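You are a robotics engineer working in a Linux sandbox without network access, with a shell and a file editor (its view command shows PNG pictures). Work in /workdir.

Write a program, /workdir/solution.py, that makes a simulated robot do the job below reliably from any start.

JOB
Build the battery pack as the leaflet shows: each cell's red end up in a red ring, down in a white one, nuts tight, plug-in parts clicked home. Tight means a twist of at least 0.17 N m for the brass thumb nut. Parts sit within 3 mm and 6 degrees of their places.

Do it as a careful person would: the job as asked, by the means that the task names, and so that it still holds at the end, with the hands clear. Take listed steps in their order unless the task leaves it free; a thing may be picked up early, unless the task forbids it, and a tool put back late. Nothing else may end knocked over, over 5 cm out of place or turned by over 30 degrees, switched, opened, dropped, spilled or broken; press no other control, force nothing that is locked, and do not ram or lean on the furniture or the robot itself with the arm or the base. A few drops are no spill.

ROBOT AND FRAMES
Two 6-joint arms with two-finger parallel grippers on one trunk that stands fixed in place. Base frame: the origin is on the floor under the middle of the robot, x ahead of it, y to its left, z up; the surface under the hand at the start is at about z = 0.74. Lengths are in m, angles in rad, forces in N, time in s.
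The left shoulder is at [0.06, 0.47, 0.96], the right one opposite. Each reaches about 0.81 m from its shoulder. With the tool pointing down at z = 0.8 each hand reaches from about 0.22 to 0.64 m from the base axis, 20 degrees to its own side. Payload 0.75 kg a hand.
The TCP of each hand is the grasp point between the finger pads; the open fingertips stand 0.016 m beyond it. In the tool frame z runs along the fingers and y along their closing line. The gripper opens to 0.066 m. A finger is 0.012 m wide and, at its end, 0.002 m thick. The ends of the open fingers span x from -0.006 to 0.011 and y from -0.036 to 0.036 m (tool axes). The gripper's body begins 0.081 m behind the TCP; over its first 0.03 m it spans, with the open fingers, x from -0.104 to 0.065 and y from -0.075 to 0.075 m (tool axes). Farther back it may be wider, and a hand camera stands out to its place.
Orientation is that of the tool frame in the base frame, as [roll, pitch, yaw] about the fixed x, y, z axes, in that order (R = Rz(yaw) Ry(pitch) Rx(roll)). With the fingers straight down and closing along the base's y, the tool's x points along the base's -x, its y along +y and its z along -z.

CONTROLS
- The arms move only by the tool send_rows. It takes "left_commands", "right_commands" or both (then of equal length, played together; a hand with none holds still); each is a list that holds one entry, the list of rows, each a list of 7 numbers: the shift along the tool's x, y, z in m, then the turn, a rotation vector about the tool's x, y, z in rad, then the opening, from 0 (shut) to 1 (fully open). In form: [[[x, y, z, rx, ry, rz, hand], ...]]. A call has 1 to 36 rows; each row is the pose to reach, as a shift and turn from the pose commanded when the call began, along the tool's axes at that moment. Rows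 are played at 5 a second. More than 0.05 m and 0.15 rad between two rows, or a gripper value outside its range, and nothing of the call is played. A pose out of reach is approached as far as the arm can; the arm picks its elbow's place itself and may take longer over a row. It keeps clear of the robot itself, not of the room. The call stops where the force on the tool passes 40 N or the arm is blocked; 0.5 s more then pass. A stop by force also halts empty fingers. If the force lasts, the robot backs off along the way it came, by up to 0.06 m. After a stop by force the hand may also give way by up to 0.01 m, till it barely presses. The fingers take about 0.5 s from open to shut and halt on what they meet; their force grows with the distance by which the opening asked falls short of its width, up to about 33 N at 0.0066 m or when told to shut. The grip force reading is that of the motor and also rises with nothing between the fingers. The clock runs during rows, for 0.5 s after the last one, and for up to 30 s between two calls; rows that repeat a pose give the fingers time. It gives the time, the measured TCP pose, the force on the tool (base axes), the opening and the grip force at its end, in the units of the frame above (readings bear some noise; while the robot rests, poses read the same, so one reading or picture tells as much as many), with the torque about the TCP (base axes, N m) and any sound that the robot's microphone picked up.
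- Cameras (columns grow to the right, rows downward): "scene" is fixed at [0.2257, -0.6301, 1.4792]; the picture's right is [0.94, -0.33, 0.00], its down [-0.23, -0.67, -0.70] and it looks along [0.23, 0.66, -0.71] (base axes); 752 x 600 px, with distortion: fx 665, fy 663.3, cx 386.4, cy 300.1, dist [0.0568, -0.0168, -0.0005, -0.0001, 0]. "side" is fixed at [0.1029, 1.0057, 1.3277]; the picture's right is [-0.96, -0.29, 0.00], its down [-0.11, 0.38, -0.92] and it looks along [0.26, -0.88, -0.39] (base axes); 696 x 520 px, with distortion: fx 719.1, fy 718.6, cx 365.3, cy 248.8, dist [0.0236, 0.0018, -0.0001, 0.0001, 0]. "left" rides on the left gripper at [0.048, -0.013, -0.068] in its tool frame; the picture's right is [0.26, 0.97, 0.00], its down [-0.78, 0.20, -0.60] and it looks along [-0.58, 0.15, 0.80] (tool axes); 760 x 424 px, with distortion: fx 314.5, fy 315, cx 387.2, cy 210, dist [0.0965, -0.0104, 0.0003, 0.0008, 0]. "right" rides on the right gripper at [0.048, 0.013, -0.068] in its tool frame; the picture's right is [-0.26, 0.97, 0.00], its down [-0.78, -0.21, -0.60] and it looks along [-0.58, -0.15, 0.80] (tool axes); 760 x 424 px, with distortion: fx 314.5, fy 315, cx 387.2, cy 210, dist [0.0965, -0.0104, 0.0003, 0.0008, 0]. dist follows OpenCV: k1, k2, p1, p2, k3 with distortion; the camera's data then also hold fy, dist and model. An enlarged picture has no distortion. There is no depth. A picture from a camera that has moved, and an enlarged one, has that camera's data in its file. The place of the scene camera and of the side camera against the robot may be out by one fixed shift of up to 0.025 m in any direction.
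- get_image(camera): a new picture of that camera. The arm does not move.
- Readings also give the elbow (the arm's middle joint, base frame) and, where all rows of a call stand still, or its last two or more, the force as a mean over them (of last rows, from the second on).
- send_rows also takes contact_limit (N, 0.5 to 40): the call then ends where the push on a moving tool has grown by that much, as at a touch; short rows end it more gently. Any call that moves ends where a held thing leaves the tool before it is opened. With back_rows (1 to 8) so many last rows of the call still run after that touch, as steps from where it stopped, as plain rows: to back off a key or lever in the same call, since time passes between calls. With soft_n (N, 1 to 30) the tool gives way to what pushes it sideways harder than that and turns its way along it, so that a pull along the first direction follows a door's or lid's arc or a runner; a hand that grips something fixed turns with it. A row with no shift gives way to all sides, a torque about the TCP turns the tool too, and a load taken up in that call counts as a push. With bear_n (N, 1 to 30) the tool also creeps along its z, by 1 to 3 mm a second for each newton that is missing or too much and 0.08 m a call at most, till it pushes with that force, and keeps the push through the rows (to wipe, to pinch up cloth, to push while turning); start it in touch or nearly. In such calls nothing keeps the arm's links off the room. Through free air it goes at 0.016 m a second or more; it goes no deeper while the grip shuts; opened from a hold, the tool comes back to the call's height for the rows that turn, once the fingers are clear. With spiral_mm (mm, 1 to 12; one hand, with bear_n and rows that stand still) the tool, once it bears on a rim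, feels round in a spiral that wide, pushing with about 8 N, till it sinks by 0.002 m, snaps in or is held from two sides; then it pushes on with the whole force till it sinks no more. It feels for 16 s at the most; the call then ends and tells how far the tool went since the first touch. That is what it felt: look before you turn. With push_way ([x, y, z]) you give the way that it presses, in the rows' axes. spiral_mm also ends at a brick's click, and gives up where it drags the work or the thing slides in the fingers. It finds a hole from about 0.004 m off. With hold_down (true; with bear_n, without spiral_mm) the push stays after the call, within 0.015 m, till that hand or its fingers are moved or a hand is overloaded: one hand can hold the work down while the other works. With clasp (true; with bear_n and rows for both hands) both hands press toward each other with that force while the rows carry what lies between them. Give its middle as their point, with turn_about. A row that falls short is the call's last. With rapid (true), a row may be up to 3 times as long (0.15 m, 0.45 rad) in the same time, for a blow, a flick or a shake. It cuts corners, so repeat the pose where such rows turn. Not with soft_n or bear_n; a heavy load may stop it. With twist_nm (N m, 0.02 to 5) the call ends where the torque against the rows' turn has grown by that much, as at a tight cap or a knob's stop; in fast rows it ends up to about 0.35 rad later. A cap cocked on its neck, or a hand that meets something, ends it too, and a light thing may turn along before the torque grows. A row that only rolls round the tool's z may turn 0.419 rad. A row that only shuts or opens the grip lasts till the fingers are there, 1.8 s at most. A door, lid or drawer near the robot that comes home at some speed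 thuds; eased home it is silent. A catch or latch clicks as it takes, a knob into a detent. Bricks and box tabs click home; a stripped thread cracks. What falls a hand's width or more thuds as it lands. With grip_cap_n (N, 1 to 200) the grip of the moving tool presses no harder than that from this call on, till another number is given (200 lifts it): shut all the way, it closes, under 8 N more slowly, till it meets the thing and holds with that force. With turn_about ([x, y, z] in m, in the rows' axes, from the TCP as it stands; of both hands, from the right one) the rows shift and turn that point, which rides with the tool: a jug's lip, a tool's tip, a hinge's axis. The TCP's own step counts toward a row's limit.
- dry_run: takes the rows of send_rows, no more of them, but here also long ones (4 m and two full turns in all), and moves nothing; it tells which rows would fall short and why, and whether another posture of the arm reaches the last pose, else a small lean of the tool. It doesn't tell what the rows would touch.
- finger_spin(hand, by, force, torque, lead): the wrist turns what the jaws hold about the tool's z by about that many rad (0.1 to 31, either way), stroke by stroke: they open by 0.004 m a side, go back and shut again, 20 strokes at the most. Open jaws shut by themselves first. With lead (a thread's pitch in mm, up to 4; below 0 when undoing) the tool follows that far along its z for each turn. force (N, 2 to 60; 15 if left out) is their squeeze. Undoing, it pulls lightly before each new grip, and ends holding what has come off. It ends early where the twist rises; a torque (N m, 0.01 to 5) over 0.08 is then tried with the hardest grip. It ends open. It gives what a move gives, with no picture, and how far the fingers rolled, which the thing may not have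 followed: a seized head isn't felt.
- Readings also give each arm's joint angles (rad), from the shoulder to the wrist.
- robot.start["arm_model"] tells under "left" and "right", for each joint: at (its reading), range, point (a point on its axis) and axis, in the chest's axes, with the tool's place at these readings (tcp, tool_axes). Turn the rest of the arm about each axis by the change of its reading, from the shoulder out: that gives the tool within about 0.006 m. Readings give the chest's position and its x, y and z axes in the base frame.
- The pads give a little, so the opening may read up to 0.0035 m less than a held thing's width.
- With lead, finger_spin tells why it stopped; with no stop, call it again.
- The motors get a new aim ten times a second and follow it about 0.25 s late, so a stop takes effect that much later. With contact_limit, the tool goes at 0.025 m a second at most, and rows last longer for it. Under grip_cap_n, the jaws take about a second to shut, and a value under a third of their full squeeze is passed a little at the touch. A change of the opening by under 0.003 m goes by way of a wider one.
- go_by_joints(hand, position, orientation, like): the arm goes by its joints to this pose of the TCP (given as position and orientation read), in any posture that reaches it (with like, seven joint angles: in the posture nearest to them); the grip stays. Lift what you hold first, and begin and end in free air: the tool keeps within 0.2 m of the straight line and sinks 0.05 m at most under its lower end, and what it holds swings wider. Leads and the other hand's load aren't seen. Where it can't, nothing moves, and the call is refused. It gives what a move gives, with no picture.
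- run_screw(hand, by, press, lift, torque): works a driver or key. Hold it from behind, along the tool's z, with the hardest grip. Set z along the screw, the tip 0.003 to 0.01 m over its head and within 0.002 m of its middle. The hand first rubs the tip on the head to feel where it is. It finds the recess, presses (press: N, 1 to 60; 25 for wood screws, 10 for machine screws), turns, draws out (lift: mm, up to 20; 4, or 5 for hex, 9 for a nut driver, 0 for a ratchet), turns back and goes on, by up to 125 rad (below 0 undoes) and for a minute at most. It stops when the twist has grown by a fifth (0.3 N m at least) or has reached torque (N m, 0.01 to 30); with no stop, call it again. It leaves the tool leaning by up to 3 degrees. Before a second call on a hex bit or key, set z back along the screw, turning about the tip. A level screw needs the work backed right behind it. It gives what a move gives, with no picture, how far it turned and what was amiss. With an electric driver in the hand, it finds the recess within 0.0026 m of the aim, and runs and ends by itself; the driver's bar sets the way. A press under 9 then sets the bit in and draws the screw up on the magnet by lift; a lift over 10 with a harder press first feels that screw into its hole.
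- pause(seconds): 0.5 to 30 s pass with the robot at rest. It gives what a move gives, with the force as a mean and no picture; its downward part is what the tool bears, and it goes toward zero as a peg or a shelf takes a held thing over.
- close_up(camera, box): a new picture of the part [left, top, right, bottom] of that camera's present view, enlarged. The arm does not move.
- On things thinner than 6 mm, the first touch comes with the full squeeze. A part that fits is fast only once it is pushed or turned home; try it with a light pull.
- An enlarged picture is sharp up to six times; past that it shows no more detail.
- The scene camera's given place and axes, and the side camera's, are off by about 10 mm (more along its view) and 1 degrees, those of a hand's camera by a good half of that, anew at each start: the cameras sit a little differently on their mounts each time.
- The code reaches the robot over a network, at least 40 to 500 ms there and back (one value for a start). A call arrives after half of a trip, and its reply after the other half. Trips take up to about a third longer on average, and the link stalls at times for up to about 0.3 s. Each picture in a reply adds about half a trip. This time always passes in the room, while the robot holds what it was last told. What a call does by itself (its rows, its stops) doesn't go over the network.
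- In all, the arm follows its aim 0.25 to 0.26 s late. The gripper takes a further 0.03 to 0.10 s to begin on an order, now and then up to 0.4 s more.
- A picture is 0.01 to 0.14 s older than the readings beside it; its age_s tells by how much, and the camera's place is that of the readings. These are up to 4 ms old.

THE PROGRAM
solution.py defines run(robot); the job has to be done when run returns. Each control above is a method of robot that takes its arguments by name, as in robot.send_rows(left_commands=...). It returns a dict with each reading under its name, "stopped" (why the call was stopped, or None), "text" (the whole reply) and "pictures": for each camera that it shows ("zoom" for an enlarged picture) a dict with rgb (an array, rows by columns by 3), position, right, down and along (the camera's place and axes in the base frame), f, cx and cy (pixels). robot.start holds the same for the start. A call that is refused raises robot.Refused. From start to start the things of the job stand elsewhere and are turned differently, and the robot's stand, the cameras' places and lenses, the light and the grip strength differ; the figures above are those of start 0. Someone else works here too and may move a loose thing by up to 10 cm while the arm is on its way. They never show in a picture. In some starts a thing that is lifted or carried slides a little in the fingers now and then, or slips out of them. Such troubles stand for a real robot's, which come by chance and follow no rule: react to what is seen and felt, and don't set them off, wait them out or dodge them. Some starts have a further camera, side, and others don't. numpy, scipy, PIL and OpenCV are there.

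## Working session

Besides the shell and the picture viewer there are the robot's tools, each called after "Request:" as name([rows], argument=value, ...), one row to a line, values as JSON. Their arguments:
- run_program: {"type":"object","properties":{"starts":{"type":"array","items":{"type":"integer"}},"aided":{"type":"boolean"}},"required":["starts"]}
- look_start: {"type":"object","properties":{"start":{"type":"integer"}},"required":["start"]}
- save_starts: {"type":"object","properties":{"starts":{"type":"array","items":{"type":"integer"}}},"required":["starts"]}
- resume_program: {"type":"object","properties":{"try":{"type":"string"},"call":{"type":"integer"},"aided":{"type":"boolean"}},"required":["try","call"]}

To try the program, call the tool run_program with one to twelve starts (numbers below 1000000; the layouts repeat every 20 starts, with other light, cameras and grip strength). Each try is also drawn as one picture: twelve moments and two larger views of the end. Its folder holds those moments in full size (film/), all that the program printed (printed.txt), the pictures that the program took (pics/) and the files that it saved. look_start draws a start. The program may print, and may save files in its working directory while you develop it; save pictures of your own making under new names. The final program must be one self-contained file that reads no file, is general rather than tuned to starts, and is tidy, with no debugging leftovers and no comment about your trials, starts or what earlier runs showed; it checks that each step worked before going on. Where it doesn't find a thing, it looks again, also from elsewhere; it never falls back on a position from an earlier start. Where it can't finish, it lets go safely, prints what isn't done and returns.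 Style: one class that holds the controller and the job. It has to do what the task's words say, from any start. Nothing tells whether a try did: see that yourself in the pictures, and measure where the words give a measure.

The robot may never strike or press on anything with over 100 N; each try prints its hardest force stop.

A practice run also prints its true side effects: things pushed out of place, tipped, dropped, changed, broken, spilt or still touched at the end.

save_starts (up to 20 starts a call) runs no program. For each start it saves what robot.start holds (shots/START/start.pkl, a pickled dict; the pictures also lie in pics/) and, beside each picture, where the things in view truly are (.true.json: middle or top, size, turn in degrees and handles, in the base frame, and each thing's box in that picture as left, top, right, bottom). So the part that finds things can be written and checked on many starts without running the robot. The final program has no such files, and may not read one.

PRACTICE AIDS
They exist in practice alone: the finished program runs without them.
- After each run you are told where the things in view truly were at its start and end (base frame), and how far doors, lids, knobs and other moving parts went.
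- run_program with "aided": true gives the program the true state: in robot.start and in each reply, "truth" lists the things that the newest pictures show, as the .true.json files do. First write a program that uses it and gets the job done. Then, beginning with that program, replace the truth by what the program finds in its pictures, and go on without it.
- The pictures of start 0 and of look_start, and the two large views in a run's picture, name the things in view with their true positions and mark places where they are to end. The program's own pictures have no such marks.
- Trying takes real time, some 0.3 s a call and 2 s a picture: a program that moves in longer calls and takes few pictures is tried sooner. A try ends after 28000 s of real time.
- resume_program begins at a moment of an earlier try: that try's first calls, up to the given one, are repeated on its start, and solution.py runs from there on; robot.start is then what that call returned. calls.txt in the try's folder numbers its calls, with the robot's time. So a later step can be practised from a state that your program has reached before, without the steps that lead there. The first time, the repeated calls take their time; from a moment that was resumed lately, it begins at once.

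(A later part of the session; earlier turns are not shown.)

```bash
cd /workdir; cat src/p6*
```

```text
# ---------------------------------------------------------------------------- the job

TABLE = 0.74
COUNTS = {"cell": 8, "grid": 1, "plate": 2, "cover": 1, "nut": 2, "board": 1, "fuse": 1, "probe": 1}

APPROACH, RELEASE = 5 * MM, 2.5 * MM
RELAY_SPOTS = [(0.385, 0), (0.385, 0.06), (0.385, -0.06), (0.345, 0.03), (0.345, -0.03), (0.42, 0.1), (0.42, -0.14)]
RETRIES = [(0, 0), (0, 0), (0.8, 0), (-0.8, 0), (0, 0.8), (0, -0.8)]
LOOKOUT = {"grid": -60 * MM, "cover": -85 * MM}
# For each joint (rad): how far the command has to lead it against gravity and against friction, the step
# below which friction is left alone, and how freely it is used to take out a small miss.
SAG = 1e-3 * np.array([0, -16, -8, 0, 0, 0])
FRICTION = 1e-3 * np.array([1.5, 12, 8, 4, 3, 3])
SLIGHT = 1e-3 * np.array([0.8, 2.5, 5, 4, 4, 5])
NIMBLE = 1e-3 * np.array([20, 3, 5, 10, 15, 30])


class PackBuilder:
    """Drives the two arms by what their cameras show and builds the pack."""

    def __init__(self, robot):
        self.robot, start = robot, robot.start
        chest = frame(start["chest position"], squared(start["chest axes"]))
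        self.left, self.right = self.arms = [
            Record(side=side, chain=make_chain(start["arm_model"][side], chest), errors=np.zeros(18),
                   eye=None, lens=None, mat=COLOURS["mat"], held=None, grip=None, opening=SPAN, adrift=True)
            for side in ("left", "right")]
        self.take_readings(start)
        for arm in self.arms:
            arm.camera = inverse(arm.tool) @ make_view(start["pictures"][arm.side]).pose
        self.level, self.holder, self.last_seen = TABLE, None, None
        self.parts, self.stands = [], []

    # ------------------------------------------------------------------------ readings and rows

    def call(self, control, **arguments):
        reply = getattr(self.robot, control)(**arguments)
        self.take_readings(reply)
        for arm in self.arms:
            if arm.held and arm.width < arm.held_width - 3 * MM:
                part, arm.held, arm.adrift = arm.held, None, True
                self.forget(part, "slipped from the fingers")
        return reply

    def forget(self, part, why):
        """Drop a part from what is known, so that it is looked for again."""
        self.parts = [other for other in self.parts if other is not part]
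        self.last_seen = part.pose[:3, 3]
        raise RuntimeError(f"the {part.kind} {why}")

    def take_readings(self, reply):
        for arm in self.arms:
            if arm.side + "_position" in reply:
                axes = Rotation.from_euler("xyz", reply[arm.side + "_orientation"]).as_matrix()
                arm.width, arm.joints = reply[arm.side + "_gripper_width"], list(reply[arm.side + "_joint angles"])
                self.update_pose(arm, frame(reply[arm.side + "_position"], axes))

    def update_pose(self, arm, tool):
        arm.tool, arm.angles = tool, joint_angles(arm.chain, tool)
        arm.pose = hand_pose(arm.chain, arm.errors, arm.angles)
        if arm.held:
            arm.held.pose = arm.pose @ arm.grip

    def other(self, arm):
        return self.left if arm is self.right else self.right

    def angles_for(self, arm, pose):
        return hand_angles(arm.chain, arm.errors, pose)

    def ease_at(self, arm, *poses):
        return min(ease(arm.chain, self.angles_for(arm, pose)) for pose in poses)

    def send(self, arm, aims, **options):
        """Play tool poses as rows."""
        for first in range(0, len(aims), 36):
            changes = [inverse(arm.sent) @ aim for aim in aims[first:first + 36]]
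            rows = [np.r_[change[:3, 3], turn_vector(change), arm.opening / SPAN].tolist() for change in changes]
            reply = self.call("send_rows", **{arm.side + "_commands": [rows]}, **options)
            arm.sent = aims[first:first + 36][-1]
            if reply["stopped"] or "bear_n" in options:
                arm.sent, arm.adrift = self.led(arm, arm.angles), True
                break
        return reply

    def take_aim(self, arm):
        """Make the commanded pose known, at the start or after the robot has steered by itself. Needs free air."""
        arm.sag, arm.ways, arm.adrift = SAG.copy(), np.zeros(6), False
        arm.sent = forward(arm.chain, arm.angles + arm.sag)
        self.call("go_by_joints", hand=arm.side, position=arm.sent[:3, 3].tolist(), like=arm.joints,
                  orientation=Rotation.from_matrix(arm.sent[:3, :3]).as_euler("xyz").tolist())

    def led(self, arm, angles):
        """The pose to command so that the soft joints come to these angles."""
        return forward(arm.chain, angles + arm.sag + arm.ways * FRICTION)

    def drive(self, arm, path, free=True, **options):
        """Take the arm through these angles; what a move in free air falls short by is added to the next."""
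        aims, last = [], arm.angles
        for angles in path:
            moves = np.abs(angles - last) > SLIGHT
            arm.ways, last = np.where(moves, np.sign(angles - last), arm.ways), np.where(moves, angles, last)
            aims.append(self.led(arm, angles))
        reply = self.send(arm, aims + aims[-1:], **options)
        if free and not reply["stopped"]:
            arm.sag = (arm.sag + path[-1] - arm.angles).clip(SAG - 0.04, SAG + 0.04)
        return reply

    def line(self, start, end, stride):
        """Poses along the straight way between two poses."""
        step = offset(start, end)
        number = int(max(length(step[:3]) / stride, length(step[3:]) / min(0.11, 8 * stride))) + 1
        return [motion(step * k / number, start[:3, 3]) @ start for k in range(1, number + 1)]

    def sweep(self, arm, start, end, stride):
        """Poses on a straight way, with the hand turning as the joints allow."""
        first, last = self.angles_for(arm, start), self.angles_for(arm, end)
        turning = [hand_pose(arm.chain, arm.errors, angles) for angles in np.linspace(first, last, 9)]
        angle = 8 * max(length(offset(a, b)[3:]) for a, b in zip(turning, turning[1:]))
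        number = int(max((length(end[:3, 3] - start[:3, 3]) + 0.1 * angle) / stride, 3.3 * 0.1 * angle / stride)) + 1
        return [frame(position, hand_pose(arm.chain, arm.errors, angles)[:3, :3]) for position, angles in
                zip(np.linspace(start[:3, 3], end[:3, 3], number + 1), np.linspace(first, last, number + 1))][1:]

    def glide(self, arm, goal, stride=6 * MM, **options):
        path = [self.angles_for(arm, pose) for pose in self.line(arm.pose, goal, stride)]
        return self.drive(arm, path, **options)

    def correction(self, arm, goal, points, back):
        """The small change of the nimble joints that takes out the points' miss across the way back."""
        def misses(pose):
            miss = np.cross(place(goal, points) - place(pose, points), back)
            return np.r_[miss.ravel() / len(points) ** 0.5, offset(pose, goal)[3:] * 0.03]

        now = misses(arm.pose)
        rates = np.array([now - misses(hand_pose(arm.chain, arm.errors, arm.angles + nudge)) for nudge in np.diag(NIMBLE)])
        return NIMBLE * np.linalg.solve(rates @ rates.T + (0.2 * MM) ** 2 * np.eye(6), rates @ now)

    def close_in(self, arm, goal, least, points=np.zeros((1, 3)), back=EZ, most=25 * MM, patience=2):
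        """Come up to the goal in ever shorter steps that steer the points onto their line; gives the gap that stays.

        The big joints never turn back on this way, so their friction does not throw the hand about."""
        def gap_left():
            return (place(arm.pose, points) - place(goal, points)).mean(0) @ back

        stalls = 0
        while stalls < patience and gap_left() > 1 * MM:
            gap = gap_left()
            step = min(max(0.55 * gap, least), max(gap, 2 * MM), most)
            here, there = frame(gap * back) @ goal, frame((gap - step) * back) @ goal
            if step > 9 * MM:
                self.glide(arm, there)
            else:
                change = self.angles_for(arm, there) - self.angles_for(arm, here) + 0.8 * self.correction(arm, goal, points, back)
                self.drive(arm, [arm.angles + share * change for share in (0.5, 1)])
            stalls = stalls + 1 if gap - gap_left() < 0.35 * step else 0
            self.note("  step", arm.side, step / MM, -steps(goal @ inverse(arm.pose), place(arm.pose, points).mean(0)) / U6, self.reply[arm.side + "_force"])
        return gap_left()

    def rest(self, arm, width=None, **options):
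        """Stay put with no joint pulling either way, and set the opening."""
        arm.ways = np.zeros(6)
        arm.opening = arm.opening if width is None else float(np.clip(width, 0, SPAN))
        return self.send(arm, [self.led(arm, arm.angles)] * (1 if width is None else 5), **options)

    # ------------------------------------------------------------------------ getting about

    def bodies(self, *but):
        known = [self.holder] * (self.holder is not None) + self.stands + self.parts
        return [body for body in known if not any(body is skipped for skipped in but)]

    def room(self, pose, points, *but):
        """How far points that go with a hand at this pose keep from the mat and from all on it."""
        points = place(pose, points)
        return min(points[:, 2].min() - self.level, clearance(points, self.bodies(*but)), 0.05)

    def travel(self, arm, goal, alone=True):
        """Take the hand and what it holds to a pose in free air, over whatever is in the way."""
        if arm.adrift:
            self.take_aim(arm)
        points = hand_points(max(arm.width, arm.opening))
        if arm.held:
            points = np.r_[points, place(arm.grip, arm.held.model.corners)]
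        carried = [each.held for each in self.arms]
        top = max(arm.pose[2, 3], goal[2, 3])
        routes = [(arm.pose, goal)] + [tuple(raised(end, top + rise - end[2, 3]) for end in (arm.pose, goal))
                                       for rise in np.arange(0, 0.2, 0.02)]
        for start, end in routes:
            crossing = [start] + self.sweep(arm, start, end, 12 * MM)
            if all(self.room(pose, points, *carried) > 14 * MM for pose in crossing):
                break
        else:
            raise RuntimeError("there is no free way for the hand")
        other = self.other(arm)
        gap = min(length(place(pose, -0.11 * EZ) - place(other.pose, -0.11 * EZ)) for pose in crossing)
        if alone and gap < 0.29:
            self.park(other)
        poses = self.line(arm.pose, start, 20 * MM) if start[2, 3] > arm.pose[2, 3] else []
        poses += self.sweep(arm, start, end, 35 * MM) + (self.line(end, goal, 20 * MM) if end[2, 3] > goal[2, 3] else [])
        reply = self.drive(arm, [self.angles_for(arm, pose) for pose in poses])
        if reply["stopped"] or length(offset(arm.pose, goal)[:3]) > 25 * MM:
            raise RuntimeError(f"the {arm.side} hand was held up ({reply['stopped']})")

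    def park(self, arm):
        shoulder = arm.chain.shoulder
        goal = pointing([shoulder[0] + 0.3, 0.72 * shoulder[1], self.level + 0.2], 0, 0)
        if arm.held:
            goal[:3, :3] = arm.pose[:3, :3]
        if length(goal[:3, 3] - arm.pose[:3, 3]) > 20 * MM:
            self.travel(arm, goal, alone=False)

    def outward(self, arm, point):
        return bearing(point - arm.chain.shoulder)

    def vantage(self, arm, point, yaw, tilt, distance, ahead=18 * DEG, aside=0):
        """The hand's pose from which its camera sees the point clear of the fingers."""
        pose = pointing(0, yaw, tilt)
        sight = unit(np.array([-np.tan(ahead), np.tan(aside), 1]))
        pose[:3, 3] = point - pose[:3, :3] @ (arm.eye[:3, 3] + distance * sight)
        return pose

    def face(self, arm, point, yaws, distance, least_tilt=0):
        """Bring the camera to look at the point, from one of the yaws and as steeply as the arm can."""
        for tilt in np.arange(least_tilt, 50 * DEG, 5 * DEG):
            for yaw in yaws:
                goal = self.vantage(arm, point, yaw, tilt, distance)
                if self.ease_at(arm, goal) > 0.2 and self.room(goal, hand_points(arm.opening)) > 15 * MM:
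                    self.travel(arm, goal)
                    return True
        return False

    # ------------------------------------------------------------------------ looking

    def look(self, arm, points=None, margin=10 * MM):
        """A picture from the hand's camera, enlarged to the points if there are any."""
        if points is not None:
            local = place(inverse(arm.pose @ arm.eye), points)
            flat = (local[:, :2] / np.maximum(local[:, 2:], 0.02)).clip(-1.2, 1.2)
            pixels = arm.lens.centre + arm.lens.focal * flat * (1 + arm.lens.bulge * length(flat)[:, None] ** 2)
            scale = arm.lens.focal / local[:, 2].mean()
            half = np.maximum(np.ptp(pixels, axis=0) / 2 + scale * margin, arm.lens.size * scale * MM / 12)
            middle = (pixels.min(0) + pixels.max(0)) / 2
            box = np.r_[(middle - half).clip(0, arm.lens.size * 0.8), (middle + half).clip(arm.lens.size * 0.2, arm.lens.size)]
            picture = self.call("close_up", camera=arm.side, box=box.astype(int).tolist())["pictures"]["zoom"]
        else:
            picture = self.call("get_image", camera=arm.side)["pictures"][arm.side]
        view = make_view(picture)
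        self.update_pose(arm, view.pose @ inverse(arm.camera))
        view.pose = arm.pose @ arm.eye
        for each in self.arms:
            if (place(inverse(view.pose), place(each.pose, on_finger(KNUCKLE, 1, 0)))[:, 2] > 0.02).all() or each is arm:
                hide_fingers(view, each.pose, each.width)
        return view

    def fit(self, view, bodies, spread, doubt=None, pivot=None):
        """Fit the bodies to the view and, where it bears that out, move them there."""
        pivot = bodies[0].pose[:3, 3] if pivot is None else pivot
        result = align(view, bodies, self.bodies(*bodies), pivot, spread)
        if doubt and result.share < 0.8:
            farther = align(view, bodies, self.bodies(*bodies), pivot, spread, doubt)
            result = farther if farther.share > result.share + 0.08 else result
        result.good = result.share > 0.45 and result.count > 12
        self.note("fit", view.name, bodies[0].kind, result.share, round(result.count), steps(result.change, pivot) / U6, np.sqrt(np.diag(result.spread)) / U6)
        for body in bodies if result.good else ():
            body.pose = result.change @ body.pose
        return result

    def find_camera(self, arm):
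        """Learn from the fingers in a picture how the camera sits on the hand."""
        for attempt in range(4):
            picture = self.call("get_image", camera=arm.side)["pictures"][arm.side]
            view = make_view(picture)
            view.pose = inverse(TIPS) @ arm.camera
            hand, share = fit_fingers(view, arm.width)
            if share > 0.6:
                arm.eye = inverse(hand) @ view.pose
                arm.lens = Record(focal=view.focal, centre=view.centre, bulge=picture["dist"][0],
                                  size=np.array(view.usable.shape[::-1]))
                return
            self.travel(arm, pointing([0.3 + 0.03 * attempt, 0.4 * arm.chain.shoulder[1], self.level + 0.2], 0, 0))
        raise RuntimeError(f"the {arm.side} camera does not show the fingers")

    def spots(self, near=None):
        """Places on the table to look at, row by row or outwards from a point."""
        spots = [np.array([x, y, self.level]) for x in (0.38, 0.5, 0.29) for y in (0.2, 0.1, 0, -0.13, -0.27, -0.38, 0.3)]
        return spots if near is None else sorted(spots, key=lambda spot: length(spot + 0.06 * EX - near))

    def find_holder(self):
        arm = self.right
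        for spot in self.spots(np.array([0.55, -0.02, self.level])):
            if not self.face(arm, spot, [0, self.outward(arm, spot)], 0.33):
                continue
            view = self.look(arm)
            guess = Record(kind="holder", model=holder_model(["white"] * 8), pose=holder_guess(view, self.level))
            if guess.pose is None or not self.fit(view, [guess], leeway(12, 4), (12 * MM, 4 * DEG * EZ)).good:
                continue
            self.holder = read_holder(view, guess.pose)
            if self.holder:
                self.holder.pose = upright(self.holder.pose[:3, 3], bearing(self.holder.pose[:3, 0]))
                return
        raise RuntimeError("the holder was not found")

    def calibrate(self, arm, number):
        """Learn the arm's errors from views of the holder in widely different postures."""
        centre, sights = place(self.holder.pose, 25 * MM * EZ), []
        goals = [self.vantage(arm, centre, self.outward(arm, centre) + yaw * DEG, tilt * DEG, distance, aside=aside * DEG)
                 for yaw in range(-75, 76, 15) for tilt in (-10, 0, 10, 20, 30, 40)
                 for distance in (0.23, 0.28, 0.33) for aside in (-25, 0, 25)]
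        goals = [goal for goal in goals if self.ease_at(arm, goal) > 0.2 and 0.14 < goal[2, 3] - self.level < 0.25
                 and goal[0, 3] < centre[0] + 0.02 and goal[1, 3] * np.sign(arm.chain.shoulder[1]) > -0.06]
        postures = np.array([self.angles_for(arm, goal) for goal in goals]) * (3, 2, 2, 1, 1, 0.6)
        order = [length(postures - postures.mean(0)).argmin()]
        while len(order) < min(number + 4, len(goals)):
            order.append(length(postures[:, None] - postures[order]).min(1).argmax())
        for index in order[:1] + sorted(order[1:number], key=lambda k: postures[k, 5]) + order[number:]:
            self.travel(arm, goals[index])
            doubt = (35 * MM, 9 * DEG * EZ) if not sights else (15 * MM, 4 * DEG * EZ)
            view, seen = self.look(arm, corners(self.holder), doubt[0]), Record(**vars(self.holder))
            result = align(view, [seen], [], centre, leeway(20, 5), doubt)
            self.note("cal", arm.side, round(result.share, 2), steps(result.change, centre) / np.r_[[MM] * 3, [DEG] * 3])
            if result.share > 0.5:
                seen.pose = result.change @ seen.pose
                lever = np.eye(6)
                lever[:3, 3:] = np.cross(arm.pose[:3, 3] - centre, np.eye(3))
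                sights.append(Record(angles=arm.angles, hand=inverse(seen.pose) @ arm.pose, weight=np.linalg.inv(
                    np.linalg.cholesky(lever @ result.spread @ lever.T + leeway(0.2, 0.08)))))
                self.solve_errors(arm, sights)
                centre = place(self.holder.pose, 25 * MM * EZ)
                colours = colours_at(view, place(seen.pose, np.insert(rim(oblong(190, 115), 5 * MM)[0], 2, 0, axis=1)))
                arm.mat = np.median(colours, axis=0) if len(sights) == 1 else arm.mat
            if len(sights) == number:
                return
        if len(sights) < 4:
            raise RuntimeError(f"the {arm.side} camera does not show the holder well enough")

    def solve_errors(self, arm, sights):
        """Fit the arm's errors to the sights; the right arm's also settle where the holder stands."""
        sizes = np.r_[ERROR_SIZES, np.array([0.05, 0.05, 0.05, 0, 0, 0.2]) * (arm is self.right)]
        holder = self.holder.pose

        def misses(scaled):
            values = scaled * sizes
            moved = motion(values[18:], holder[:3, 3]) @ holder
            return np.concatenate([sight.weight @ offset(hand_pose(arm.chain, values[:18], sight.angles), moved @ sight.hand)
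                                   for sight in sights] + [scaled])

        result = least_squares(misses, np.r_[arm.errors / ERROR_SIZES, np.zeros(6)], loss="soft_l1", f_scale=3, max_nfev=8)
        self.note("rms", np.sqrt((result.fun[:-24] ** 2).mean()).round(2))
        values = result.x * sizes
        arm.errors, self.holder.pose = values[:18], motion(values[18:], holder[:3, 3]) @ holder
        self.level = self.holder.pose[2, 3]
        self.update_pose(arm, arm.tool)

    def missing(self, kind):
        return COUNTS[kind] - sum(part.kind == kind for part in self.parts)

    def survey(self, arm):
        """Take note of the parts in the hand's view that are not known yet."""
        view = self.look(arm)
        for kind in COUNTS:
            for pose in sightings(view, kind, self.level, arm.mat) if self.missing(kind) else ():
                if clearance(pose[None, :3, 3], [self.holder] + self.parts) < 6 * MM:
                    continue
                trials = [Record(kind=kind, model=MODELS[kind], pose=pose @ upright(0, yaw), seat=None)
                          for yaw in ((0, np.pi) if kind in ("cover", "board") else (0,))]
                results = [self.fit(view, [trial], leeway((4, 4, 1), (0.5, 0.5, 8)), (6 * MM, 5 * DEG * EZ)) for trial in trials]
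                result, part = max(zip(results, trials), key=lambda pair: pair[0].share)
                self.note("seen", kind, part.pose[:3, 3] / MM, round(bearing(part.pose[:3, 1]) / DEG), [round(r.share, 2) for r in results])
                if result.good and self.missing(kind):
                    self.parts.append(part)
                    if kind in STANDS:
                        self.stands.append(Record(model=STANDS[kind], pose=part.pose))

    def search_parts(self, kinds, near=None):
        """Look over the table until no part of these kinds is missing; tells whether that came about."""
        for swing in (0, 1):
            for spot in self.spots(near):
                if not any(self.missing(kind) for kind in kinds):
                    return True
                arm = self.left if spot[1] > 0 else self.right
                if not arm.held and self.face(arm, spot, [swing * self.outward(arm, spot)], 0.33 - 0.05 * swing):
                    self.survey(arm)
        return not any(self.missing(kind) for kind in kinds)

    def prepare(self):
        for arm in self.arms:
            self.find_camera(arm)
        self.find_holder()
        self.calibrate(self.right, 8)
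        self.calibrate(self.left, 6)
        self.search_parts(COUNTS)
```

```bash
cd /workdir; cat src/p7*; cat tools/devrun.py tools/lib.py tools/show.py
```

```text
    # ------------------------------------------------------------------------ choosing grips

    def merit(self, arm, pose, width, bodies, rise=45 * MM):
        """How well a hand fits at this pose and above it: over 0 where it can be, 1 where it has room to spare."""
        freedom = (self.ease_at(arm, pose, raised(pose, rise)) - 0.1) / 0.3
        if freedom < 0:
            return freedom
        points = place(pose, hand_points(width))
        return min(freedom, min(points[:, 2].min() - self.level, clearance(points, bodies)) / (2 * MM), 1)

    def best_goal(self, arm, part, grip, width, targets):
        """The merit and the pose of the hand that best sets a part, so gripped, on one of the targets."""
        bodies, goals = self.bodies(part), [target @ inverse(grip) for target in targets]
        merits = [self.merit(arm, goal, width + 2 * RELEASE, bodies) - 0.05 * abs(self.angles_for(arm, goal)[5])
                  for goal in goals]
        return max(merits), goals[np.argmax(merits)]

    def best_hold(self, part, targets):
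        """The arm and the grip that best take a part from where it is to one of the targets."""
        best, bodies = Record(merit=-np.inf), self.bodies(part)
        for tilt in np.arange(0, 43, 3) * DEG:
            for arm in self.arms if 1 - 0.6 * tilt > best.merit else ():
                options = []
                for width, middle, yaw in HOLDS[part.kind]:
                    hand = pointing(middle, yaw, tilt) @ frame(PAD * EZ)
                    grip = inverse(hand) @ (LYING if part.kind == "cell" else np.eye(4))
                    hand = part.pose @ inverse(grip)
                    cost = 0.6 * tilt + 0.2 * (width != HOLDS[part.kind][0][0]) + 0.05 * abs(self.angles_for(arm, hand)[5])
                    merit = self.merit(arm, hand, min(width + 2 * APPROACH, SPAN), bodies)
                    if merit > 0:
                        options.append(Record(merit=merit - cost, cost=cost, arm=arm, grip=grip, width=width, tilt=tilt, yaw=yaw, middle=middle))
                for option in sorted(options, key=lambda option: -option.merit)[:len(HOLDS[part.kind]) // len(targets) + 3]:
                    if option.merit > best.merit:
                        merit = self.best_goal(arm, part, option.grip, option.width, targets)[0]
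                        option.merit = min(option.merit, merit - option.cost)
                        best = option if merit > 0 and option.merit > best.merit else best
        return best

    def hold_for(self, part, seat):
        """How to pick a part up for a seat. A cell goes into the left hand, its lower end ahead, to be passed on."""
        if part.kind != "cell":
            return self.best_hold(part, self.targets(seat))
        hand = pointing(part.pose[:3, 3] - PAD * EZ, bearing(-seat.local[2, 2] * part.pose[:3, 2]), 0)
        width = HOLDS["cell"][0][0]
        merit = self.merit(self.left, hand, width + 2 * APPROACH, self.bodies(part))
        return Record(merit=merit if merit > 0 else -np.inf, arm=self.left, grip=inverse(hand) @ part.pose, width=width)

    # ------------------------------------------------------------------------ picking up

    def locate(self, arm, part):
        """Fit a loose part in an enlarged picture."""
        view = self.look(arm, corners(part))
        if not self.fit(view, [part], leeway((4, 4, 1.5), (0.7, 0.7, 8)), (7 * MM, 5 * DEG * EZ)).good:
            self.forget(part, "is not where it was")
        return view

    def squeeze(self, arm, part, width):
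        """Shut the fingers on the part."""
        self.rest(arm, 0)
        self.note("gripped", part.kind, arm.width / MM)
        if not width - 4 * MM < arm.width < width + 2.5 * MM:
            raise RuntimeError(f"the fingers missed the {part.kind}")
        arm.held, arm.held_width, arm.grip = part, arm.width, inverse(arm.pose) @ part.pose

    def pick(self, part, hold):
        arm = hold.arm
        self.note("hold", part.kind, arm.side, hold.merit, hold.width / MM, getattr(hold, "tilt", 0) / DEG, getattr(hold, "yaw", 0) / DEG, getattr(hold, "middle", 0) / MM)
        arm.opening = min(hold.width + 2 * APPROACH, SPAN)
        self.travel(arm, raised(part.pose @ inverse(hold.grip), 40 * MM))
        self.locate(arm, part)
        if self.close_in(arm, part.pose @ inverse(hold.grip), 6 * MM) > 4 * MM:
            raise RuntimeError(f"the fingers did not get round the {part.kind}")
        self.squeeze(arm, part, hold.width)
        self.glide(arm, raised(arm.pose, 40 * MM))

    def let_go(self, arm, room):
        arm.held = None
        self.rest(arm, arm.held_width + 1.5 * MM + 2 * room)

    def check_grip(self, arm, view):
        """Measure in the view how the held part sits in the fingers."""
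        part, axes = arm.held, arm.pose[:3, :3]
        result = self.fit(view, [part], leeway((2, 1, 2), (1.5, 5, 1.5), axes), (5 * MM, 6 * DEG * axes[:, 1]),
                          place(arm.pose, -PAD * EZ))
        if not result.good:
            raise RuntimeError(f"the {part.kind} is not seen in the fingers")
        arm.grip = inverse(arm.pose) @ part.pose
        self.note("grip", arm.grip[:3, 3] / MM, arm.grip[:3, 2] / DEG)

    def put_down(self, arm, targets):
        """Lay the held part on the mat."""
        part = arm.held
        goal = self.best_goal(arm, part, arm.grip, arm.held_width, targets)[1]
        target = goal @ arm.grip
        self.travel(arm, raised(goal, 35 * MM))
        self.check_grip(arm, self.look(arm, corners(part)))
        self.close_in(arm, raised(target @ inverse(arm.grip), -2 * MM), 4 * MM)
        self.let_go(arm, APPROACH)
        self.glide(arm, raised(arm.pose, 45 * MM))

    def relay(self, part, seat):
        """Move a part to a free place between the arms, from which it can be taken to its seat."""
        home = part.pose
        height = self.level + MM * (REST[part.kind] if part.kind not in STANDS else 0)
        for x, y in RELAY_SPOTS:
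            targets = []
            for yaw in np.arange(0, 360, 360 if len(FITTINGS[part.kind].turns) > 2 and part.kind != "cell" else 45) * DEG:
                part.pose = upright((x, y, height), yaw) @ (LYING if part.kind == "cell" else np.eye(4))
                if clearance(corners(part), self.bodies(part)) > 15 * MM:
                    targets.append((self.hold_for(part, seat).merit, part.pose))
            best = max([merit for merit, _ in targets], default=-np.inf)
            targets = [pose for merit, pose in targets if merit > best - 0.3]
            part.pose = home
            if targets and len(FITTINGS[part.kind].turns) > 2 and part.kind != "cell":
                targets = [targets[0] @ upright(0, yaw) for yaw in FITTINGS[part.kind].turns]
            hold = self.best_hold(part, targets) if targets else None
            if hold and hold.merit > -np.inf:
                self.pick(part, hold)
                self.put_down(hold.arm, targets)
                return
        raise RuntimeError(f"the {part.kind} is out of reach")

    def fetch(self, seat):
        """Get a part for the seat into a hand that can set it in."""
        part = min(self.loose(seat.kind), key=lambda part: length(part.pose[:3, 3] - (*RELAY_SPOTS[0], self.level)))
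        if seat.kind == "cell":
            self.read_cell(self.left, part)
        hold = self.hold_for(part, seat)
        if hold.merit == -np.inf:
            self.relay(part, seat)
            hold = self.hold_for(part, seat)
        if hold.merit == -np.inf:
            raise RuntimeError(f"there is no way to grip the {part.kind}")
        self.pick(part, hold)
        return self.hand_over(seat) if seat.kind == "cell" else hold.arm

    # ------------------------------------------------------------------------ cells

    def read_cell(self, arm, cell):
        """Look at one end of a lying cell and turn its frame so that z runs to the red end."""
        ahead = self.outward(arm, cell.pose[:3, 3])
        yaw = min((bearing(way * cell.pose[:3, 2]) for way in (1, -1)), key=lambda yaw: abs(wrapped(yaw - ahead)))
        for tilt in (20, 30):
            if self.face(arm, cell.pose[:3, 3], [yaw, yaw + 0.4, yaw - 0.4], 0.17, tilt * DEG):
                view = self.locate(arm, cell)
                end = red_end(view, cell)
                self.note("red end", end * cell.pose[:3, 2])
                if end:
                    cell.pose = cell.pose @ frame(axes=np.diag([1, end, end]))
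                    return
        raise RuntimeError("the cell's red end was not made out")

    def hand_over(self, seat):
        """Pass the cell from the left hand to the right one, which takes it by its upper end."""
        giver, taker, cell, up = self.left, self.right, self.left.held, seat.local[2, 2]
        tilt = max(np.arange(5, 31, 5) * DEG, key=lambda tilt: self.best_goal(
            taker, cell, inverse(frame(axes=seat.local[:3, :3]) @ cell_hold(tilt)), giver.held_width, self.targets(seat))[0] - 0.6 * tilt)
        self.note("tilt", tilt / DEG)
        self.travel(giver, pointing([0.385, 0, self.level + 0.11], -94 * DEG, 54 * DEG) @ upright(0, np.pi))
        self.rest(giver)

        def hold():
            axis = up * cell.pose[:3, 2]
            across = unit(np.cross(EZ, -axis))
            return frame(cell.pose[:3, 3], np.c_[np.cross(across, axis), across, axis]) @ cell_hold(tilt)

        taker.opening = 34 * MM
        self.travel(taker, hold() @ frame(-45 * MM * EZ), alone=False)
        view = self.look(taker, corners(cell))
        if not self.fit(view, [cell], leeway(5, 3), (10 * MM, 0 * EZ)).good:
            raise RuntimeError("the cell is not seen in the left hand")
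        self.note("red end", red_end(view, cell), up)
        giver.grip, goal = inverse(giver.pose) @ cell.pose, hold()
        self.close_in(taker, goal, 9 * MM, back=-goal[:3, 2])
        self.squeeze(taker, cell, HOLDS["cell"][0][0])
        self.let_go(giver, 8 * MM)
        self.glide(giver, giver.pose @ frame(-45 * MM * EZ))
        return taker

    # ------------------------------------------------------------------------ setting in

    def list_seats(self):
        """All seats in the leaflet's order, the cells' from the farthest to the nearest."""
        seats = [Record(kind="cell", part=None, local=frame(MM * np.r_[pocket, 42.8], np.diag([1, up, up])))
                 for pocket, up in zip(POCKETS, np.where(np.array(self.holder.paints) == "red", 1, -1))]
        seats.sort(key=lambda seat: -length(self.targets(seat)[0][:3, 3] - self.right.chain.shoulder))
        return seats + [Record(kind=kind, part=None, local=frame(MM * np.array(spot))) for kind, spot in SEATS]

    def loose(self, kind):
        return [part for part in self.parts if part.kind == kind and part.seat is None]

    def pack(self, *but):
        return [body for body in self.bodies(*but) if body is self.holder or getattr(body, "seat", None)]

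    def base(self, kind):
        """What carries a part of this kind."""
        return next(body for body in self.pack() if body.kind == FITTINGS[kind].base)

    def targets(self, seat):
        """The poses in which a part may sit in the seat."""
        return [self.base(seat.kind).pose @ seat.local @ upright(0, yaw) for yaw in FITTINGS[seat.kind].turns]

    def sight_pack(self, view, part, pivot):
        """The small motion that takes what carries the part from where it is reckoned to where the view shows it."""
        change = np.eye(4)
        for group, spread, doubt in ((self.pack(part), leeway(1.5, 0.3), (4 * MM, 0 * EZ)),
                                     ([self.base(part.kind)], leeway((0.5, 0.5, 0.3), (0.1, 0.1, 0.3)), None)):
            result = align(view, shifted(group, change), self.bodies(*group), pivot, spread, doubt)
            self.note("pack", view.name, result.share, round(result.count), steps(result.change, pivot) / U6, np.sqrt(np.diag(result.spread)) / U6)
            if result.share > 0.4 and result.count > 15:
                change = result.change @ change
            elif doubt:
                return None
        return change

    def line_up(self, arm, target):
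        """Look at the held part and the pack; gives the hand's pose that sets the part on the target."""
        part = arm.held
        around = target[:3, 3] + 28 * MM * np.array([EX, -EX, EY, -EY]) - (part.kind == "cell") * 11 * MM * EZ
        view = self.look(arm, np.r_[corners(part), place(target, part.model.corners), around], 5 * MM)
        self.check_grip(arm, view)
        if len(FITTINGS[part.kind].turns) > 2:
            target = target @ upright(0, turn_vector(inverse(target) @ part.pose)[2])
        change = self.sight_pack(view, part, target[:3, 3])
        return (target if change is None else change @ target) @ inverse(arm.grip)

    def insert(self, arm, seat):
        """Set the held part into its seat; where it catches, draw back and try a little aside."""
        part, fitting = arm.held, FITTINGS[seat.kind]
        goal = self.best_goal(arm, part, arm.grip, arm.held_width, self.targets(seat))[1]
        target = goal @ arm.grip
        height = 80 * MM if seat.kind == "cell" else fitting.entry + 25 * MM
        for attempt, aside in enumerate(RETRIES):
            if seat.kind in LOOKOUT or attempt == 0:
                self.travel(arm, frame(LOOKOUT.get(seat.kind, 0) * EX) @ raised(goal, height))
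                goal = self.line_up(arm, target)
            points = place(arm.grip, fitting.points * (1, 1, target[2, 2]))
            if seat.kind in LOOKOUT:
                self.glide(arm, raised(goal, height), 10 * MM)
            else:
                self.close_in(arm, raised(goal, fitting.entry + 12 * MM), 10 * MM, points)
                goal = self.line_up(arm, target)
            aim = frame(MM * np.r_[aside, 0]) @ goal
            self.close_in(arm, raised(aim, fitting.entry), 2.5 * MM, points)
            self.note("entry")
            if self.close_in(arm, raised(aim, fitting.entry - 4 * MM), 2.5 * MM, points, patience=3) < 1.5 * MM:
                self.note("entered")
                if self.close_in(arm, raised(aim, -2 * MM), 3 * MM, points, most=6 * MM) < 4 * MM:
                    return
            self.glide(arm, raised(goal, fitting.entry + 25 * MM))
        raise RuntimeError(f"the {part.kind} does not go in")

    def leave(self, arm, seat):
        """Let go of a seated part, rise and check in a picture that it sits right."""
        part = arm.held
        self.let_go(arm, RELEASE)
        self.glide(arm, raised(arm.pose, 45 * MM))
        if seat.kind in LOOKOUT:
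            self.travel(arm, frame(LOOKOUT[seat.kind] * EX + 20 * MM * EZ) @ arm.pose)
        part.pose = nominal = min(self.targets(seat), key=lambda pose: length(offset(pose, part.pose)[3:]))
        view = self.look(arm, corners(part), 20 * MM)
        change = self.sight_pack(view, part, nominal[:3, 3])
        view.pose = view.pose if change is None else inverse(change) @ view.pose
        result = self.fit(view, [part], leeway(1.5, 1.5), (4 * MM, 0 * EZ))
        if not result.good or length(offset(nominal, part.pose)[:3]) > 2.5 * MM:
            raise RuntimeError(f"the {part.kind} does not sit right")
        part.pose, part.seat, seat.part = nominal, seat, part

    def fill(self, seat):
        self.note("SEAT", seat.kind, seat.local[:3, 3] / MM, seat.local[2, 2])
        arm = self.fetch(seat)
        self.insert(arm, seat)
        self.leave(arm, seat)
# development harness: logs calls, saves views and checkpoints
import pickle,json,glob,sys,time,os,traceback,shutil
os.makedirs('src',exist_ok=True)
for f in sorted(glob.glob('/workdir/src/p[0-9]*.py')): shutil.copy(f,'src/')
SRC=''.join(open(f).read()+'\n' for f in sorted(glob.glob('src/p[0-9]*.py')))
open('all.py','w').write(SRC)
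exec(compile(SRC,'all.py','exec'))
np.set_printoptions(precision=1,suppress=True,linewidth=200)
cv2.setNumThreads(1)
U6=np.r_[[MM]*3,[DEG]*3]
def kind_of(b): return getattr(b,'kind',None) or [k for k in STANDS if len(STANDS[k].corners)==len(b.model.corners) and np.allclose(STANDS[k].corners,b.model.corners)][0]+' stand'
FITS=[]; align0=align
def align(view,bodies,others,pivot,spread,doubt=None):
    r=align0(view,bodies,others,pivot,spread,doubt)
    pack=lambda bs:[(kind_of(b),b.pose,getattr(b,'paints',None) or ['white']*8) for b in bs]
    FITS.append(dict(view=view.name,pose=view.pose,bodies=pack(bodies),others=pack(others),pivot=pivot,spread=spread,doubt=doubt,result=vars(r).copy(),why=sys._getframe(2).f_code.co_name))
    return r
shifted0=shifted
def shifted(bodies,change): return [Record(**{**vars(b),'pose':change@b.pose}) for b in bodies]
class Dev(PackBuilder):
    def __init__(s,robot,resume=None):
        s.seen=set(); s.n=0; s.t=0; s.nv=0; s.logf=open('log.txt','w'); s.trace=[]; s.t0=time.time()
        if resume is None: super().__init__(robot)
        else:
            now=robot.start.get('time') or robot.pause(seconds=.5)['time']
            f=sorted(glob.glob(resume),key=lambda g:abs(pickle.load(open(g,'rb'))['t']-now))
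            s.__dict__.update(pickle.load(open(f[0],'rb'))); s.robot=robot; s.take_readings(robot.start)
            for p in s.parts: p.model=MODELS[p.kind]
            s.holder.model=holder_model(s.holder.paints)
            for st,(k,sp) in zip(s.seats[8:],SEATS): st.kind=k; st.local=frame(MM*np.array(sp))
            s.note('resumed',f[0])
    def note(s,*a):
        print('%d t%.0f'%(s.n,s.t),*[round(float(x),2) if isinstance(x,(float,np.floating)) else x for x in a],file=s.logf,flush=True)
    def call(s,control,**k):
        r=super().call(control,**k); s.n+=1; s.t=r.get('time',s.t); s.reply=r
        x=[l for l in r['text'].split('\n') if l.strip() and not l.startswith(('left_','right_','chest','time')) and 'joints allow' not in l]
        if control not in('get_image','close_up') and (r.get('stopped') or tuple(x) not in s.seen or 'ound' in r['text']): s.note('REPLY',control,r.get('stopped'),'|',x); s.seen.add(tuple(x))
        if 'truth' in r: s.truth=r['truth']
        return r
    def drive(s,arm,path,free=True,**k):
        a0=arm.angles; sag=arm.sag.copy(); fr=arm.ways.copy()
        r=super().drive(arm,path,free,**k)
        s.trace.append(dict(n=s.n,side=arm.side,start=a0,path=np.array(path),end=arm.angles,sent=arm.sent,sag=sag,fr=fr,free=free,miss=offset(arm.pose,hand_pose(arm.chain,arm.errors,path[-1])),F=r[arm.side+'_force'],M=r[arm.side+'_ft_torque']))
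        return r
    def look(s,arm,points=None,margin=10*MM):
        v=super().look(arm,points,margin); bodies=(); v.name='v%04d'%s.n
        pickle.dump(dict(png=cv2.imencode('.jpg',v.rgb[:,:,::-1],[1,97])[1],usable=cv2.imencode('.png',v.usable)[1],focal=v.focal,centre=v.centre,pose=v.pose,side=arm.side,hand=arm.pose,width=arm.width,mat=arm.mat,level=s.level,angles=arm.angles,
            bodies=[(getattr(b,'kind',None) or [k for k in STANDS if len(STANDS[k].corners)==len(b.model.corners) and np.allclose(STANDS[k].corners,b.model.corners)][0]+' stand',b.pose,any(b is c for c in bodies),getattr(b,'paints',None)) for b in s.bodies()]),open(v.name+'.pkl','wb'))
        return v
    def checkpoint(s,name):
        d={k:v for k,v in s.__dict__.items() if k not in('robot','logf','trace','reply','t0')}
        pickle.dump(d,open('cp_%s.pkl'%name,'wb')); s.note('CHECKPOINT',name,'time',s.t,'real %.0f cpu %.0f'%(time.time()-s.t0,time.process_time()))
    def finish(s):
        pickle.dump(s.trace,open('trace.pkl','wb')); pickle.dump(FITS,open('fits.pkl','wb')); s.checkpoint('end')
def dev(robot,body,resume=None):
    d=Dev(robot,resume)
    try: body(d)
    except Exception:
        d.note(traceback.format_exc()); print(traceback.format_exc().splitlines()[-1])
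    d.finish()
import pickle,json,glob,sys,time,os
PARTS=sorted(glob.glob('/workdir/src/p[0-9]*.py'))
exec(compile(''.join(open(f).read()+'\n' for f in PARTS),'all','exec'))
np.set_printoptions(precision=2,suppress=True,linewidth=200)
def rd(r,h): return frame(r[h+'_position'],Rotation.from_euler('xyz',r[h+'_orientation']).as_matrix())
def overlay(v,bodies,others=(),sc=1,reach=3):
    e=expected_edges(v,bodies,others); im=cv2.resize(v.rgb[:,:,::-1].copy(),None,fx=sc,fy=sc,interpolation=cv2.INTER_CUBIC)
    if len(e.points):
        s,w=find_edges(v,e,reach)
        for p,a,b in zip(e.pixels,s,w):
            cv2.circle(im,tuple((((p+.5)*sc-.5)*16).astype(int)),12,(0,255,0) if b>0 and abs(a)<1 else (0,255,255) if b>0 else (255,0,255),-1,cv2.LINE_AA,4)
    return im
def mont(ims,cols,out='/workdir/v/m.png',sc=1):
    h=max(i.shape[0] for i in ims); w=max(i.shape[1] for i in ims); rows=-(-len(ims)//cols)
    M=np.zeros((rows*h,cols*w,3),np.uint8)
    for k,i in enumerate(ims): M[k//cols*h:k//cols*h+i.shape[0],k%cols*w:k%cols*w+i.shape[1]]=i
    cv2.imwrite(out,cv2.resize(M,None,fx=sc,fy=sc,interpolation=cv2.INTER_AREA))
U6=np.r_[[MM]*3,[DEG]*3]
def loadv(f):
    d=pickle.load(open(f,'rb')); rgb=np.ascontiguousarray(cv2.imdecode(d['png'],1)[:,:,::-1])
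    v=Record(**d); v.rgb=rgb; v.usable=cv2.imdecode(d['usable'],0); v.colour=cv2.GaussianBlur(rgb.astype(np.float32)@OPPONENT.T,(0,0),0.8)
    v.bodies=[Record(kind=k,pose=p,aim=a,model=holder_model(pt) if k=='holder' else STANDS[k[:-6]] if k.endswith('stand') else MODELS[k]) for k,p,a,pt in d['bodies']]
    return v
def label(im,t):
    im=np.ascontiguousarray(im); cv2.putText(im,t,(5,22),0,0.7,(0,255,255),2); return im
def plot(series,out='/workdir/v/m.png',w=1400,h=150):
    ims=[]
    for name,*ys in series:
        im=np.full((h,w,3),255,np.uint8); lo=min(np.min(y) for y in ys); hi=max(np.max(y) for y in ys)+1e-9
        f=lambda y:np.c_[60+np.arange(len(y))*(w-70)/len(y),h-8-(np.array(y)-lo)/(hi-lo)*(h-16)].astype(np.int32)
        if lo<0<hi: cv2.line(im,(60,f([0])[0,1]),(w,f([0])[0,1]),(200,200,200))
        for y,c in zip(ys,[(200,0,0),(0,0,220),(0,150,0),(0,0,0)]):
            cv2.polylines(im,[f(y)],False,c,1,cv2.LINE_AA)
            for p in f(y): cv2.circle(im,tuple(map(int,p)),2,c,-1)
        for t,yy in(('%.1f'%hi,14),(name,h//2),('%.1f'%lo,h-4)): cv2.putText(im,t,(2,yy),0,.45,(0,0,0))
        im[-1]=0; ims.append(im)
    cv2.imwrite(out,np.vstack(ims))
def unpack(bs): return [Record(kind=k,pose=p,paints=pt,model=holder_model(pt) if k=='holder' else STANDS[k[:-6]] if k.endswith('stand') else MODELS[k]) for k,p,pt in bs]
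def loadfits(run):
    run='/workdir/runs/'+run; out=[]
    for f in pickle.load(open(run+'/fits.pkl','rb')):
        f=Record(**f); f.file='%s/%s.pkl'%(run,f.view); f.n=int(f.view[1:]); f.kind=f.bodies[0][0]; out.append(f)
    return out
def fitcase(f):
    v=loadv(f.file); v.pose=f.pose; return v,unpack(f.bodies),unpack(f.others)
def loadcp(f):
    d=PackBuilder.__new__(PackBuilder); d.__dict__.update(pickle.load(open('/workdir/runs/'+f,'rb'))); d.note=lambda *a:None
    for p in d.parts: p.model=MODELS[p.kind]
    d.holder.model=holder_model(d.holder.paints)
    for st,(k,sp) in zip(d.seats[8:],SEATS): st.kind=k; st.local=frame(MM*np.array(sp))
    return d
exec(open('/workdir/tools/lib.py').read())
# show.py run cols scale v1 v2:kind run/v3:kind ...
ims=[]
for a in sys.argv[4:]:
    r=sys.argv[1]
    if '/' in a: r,a=a.split('/')
    run=glob.glob('/workdir/runs/%s'%r)[0] if os.path.isdir('/workdir/runs/'+r) else glob.glob('/workdir/runs/%s*'%r)[0]
    n,_,kind=a.partition(':')
    v=loadv('%s/v%04d.pkl'%(run,int(n)))
    if kind:
        bs=[b for b in v.bodies if b.kind in kind.split(',') or kind=='all']; im=overlay(v,bs,[b for b in v.bodies if not any(b is c for c in bs)])
    else: im=v.rgb[:,:,::-1].copy()
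    ims.append(label(im,n))
mont(ims,int(sys.argv[2]),sc=float(sys.argv[3]))
```

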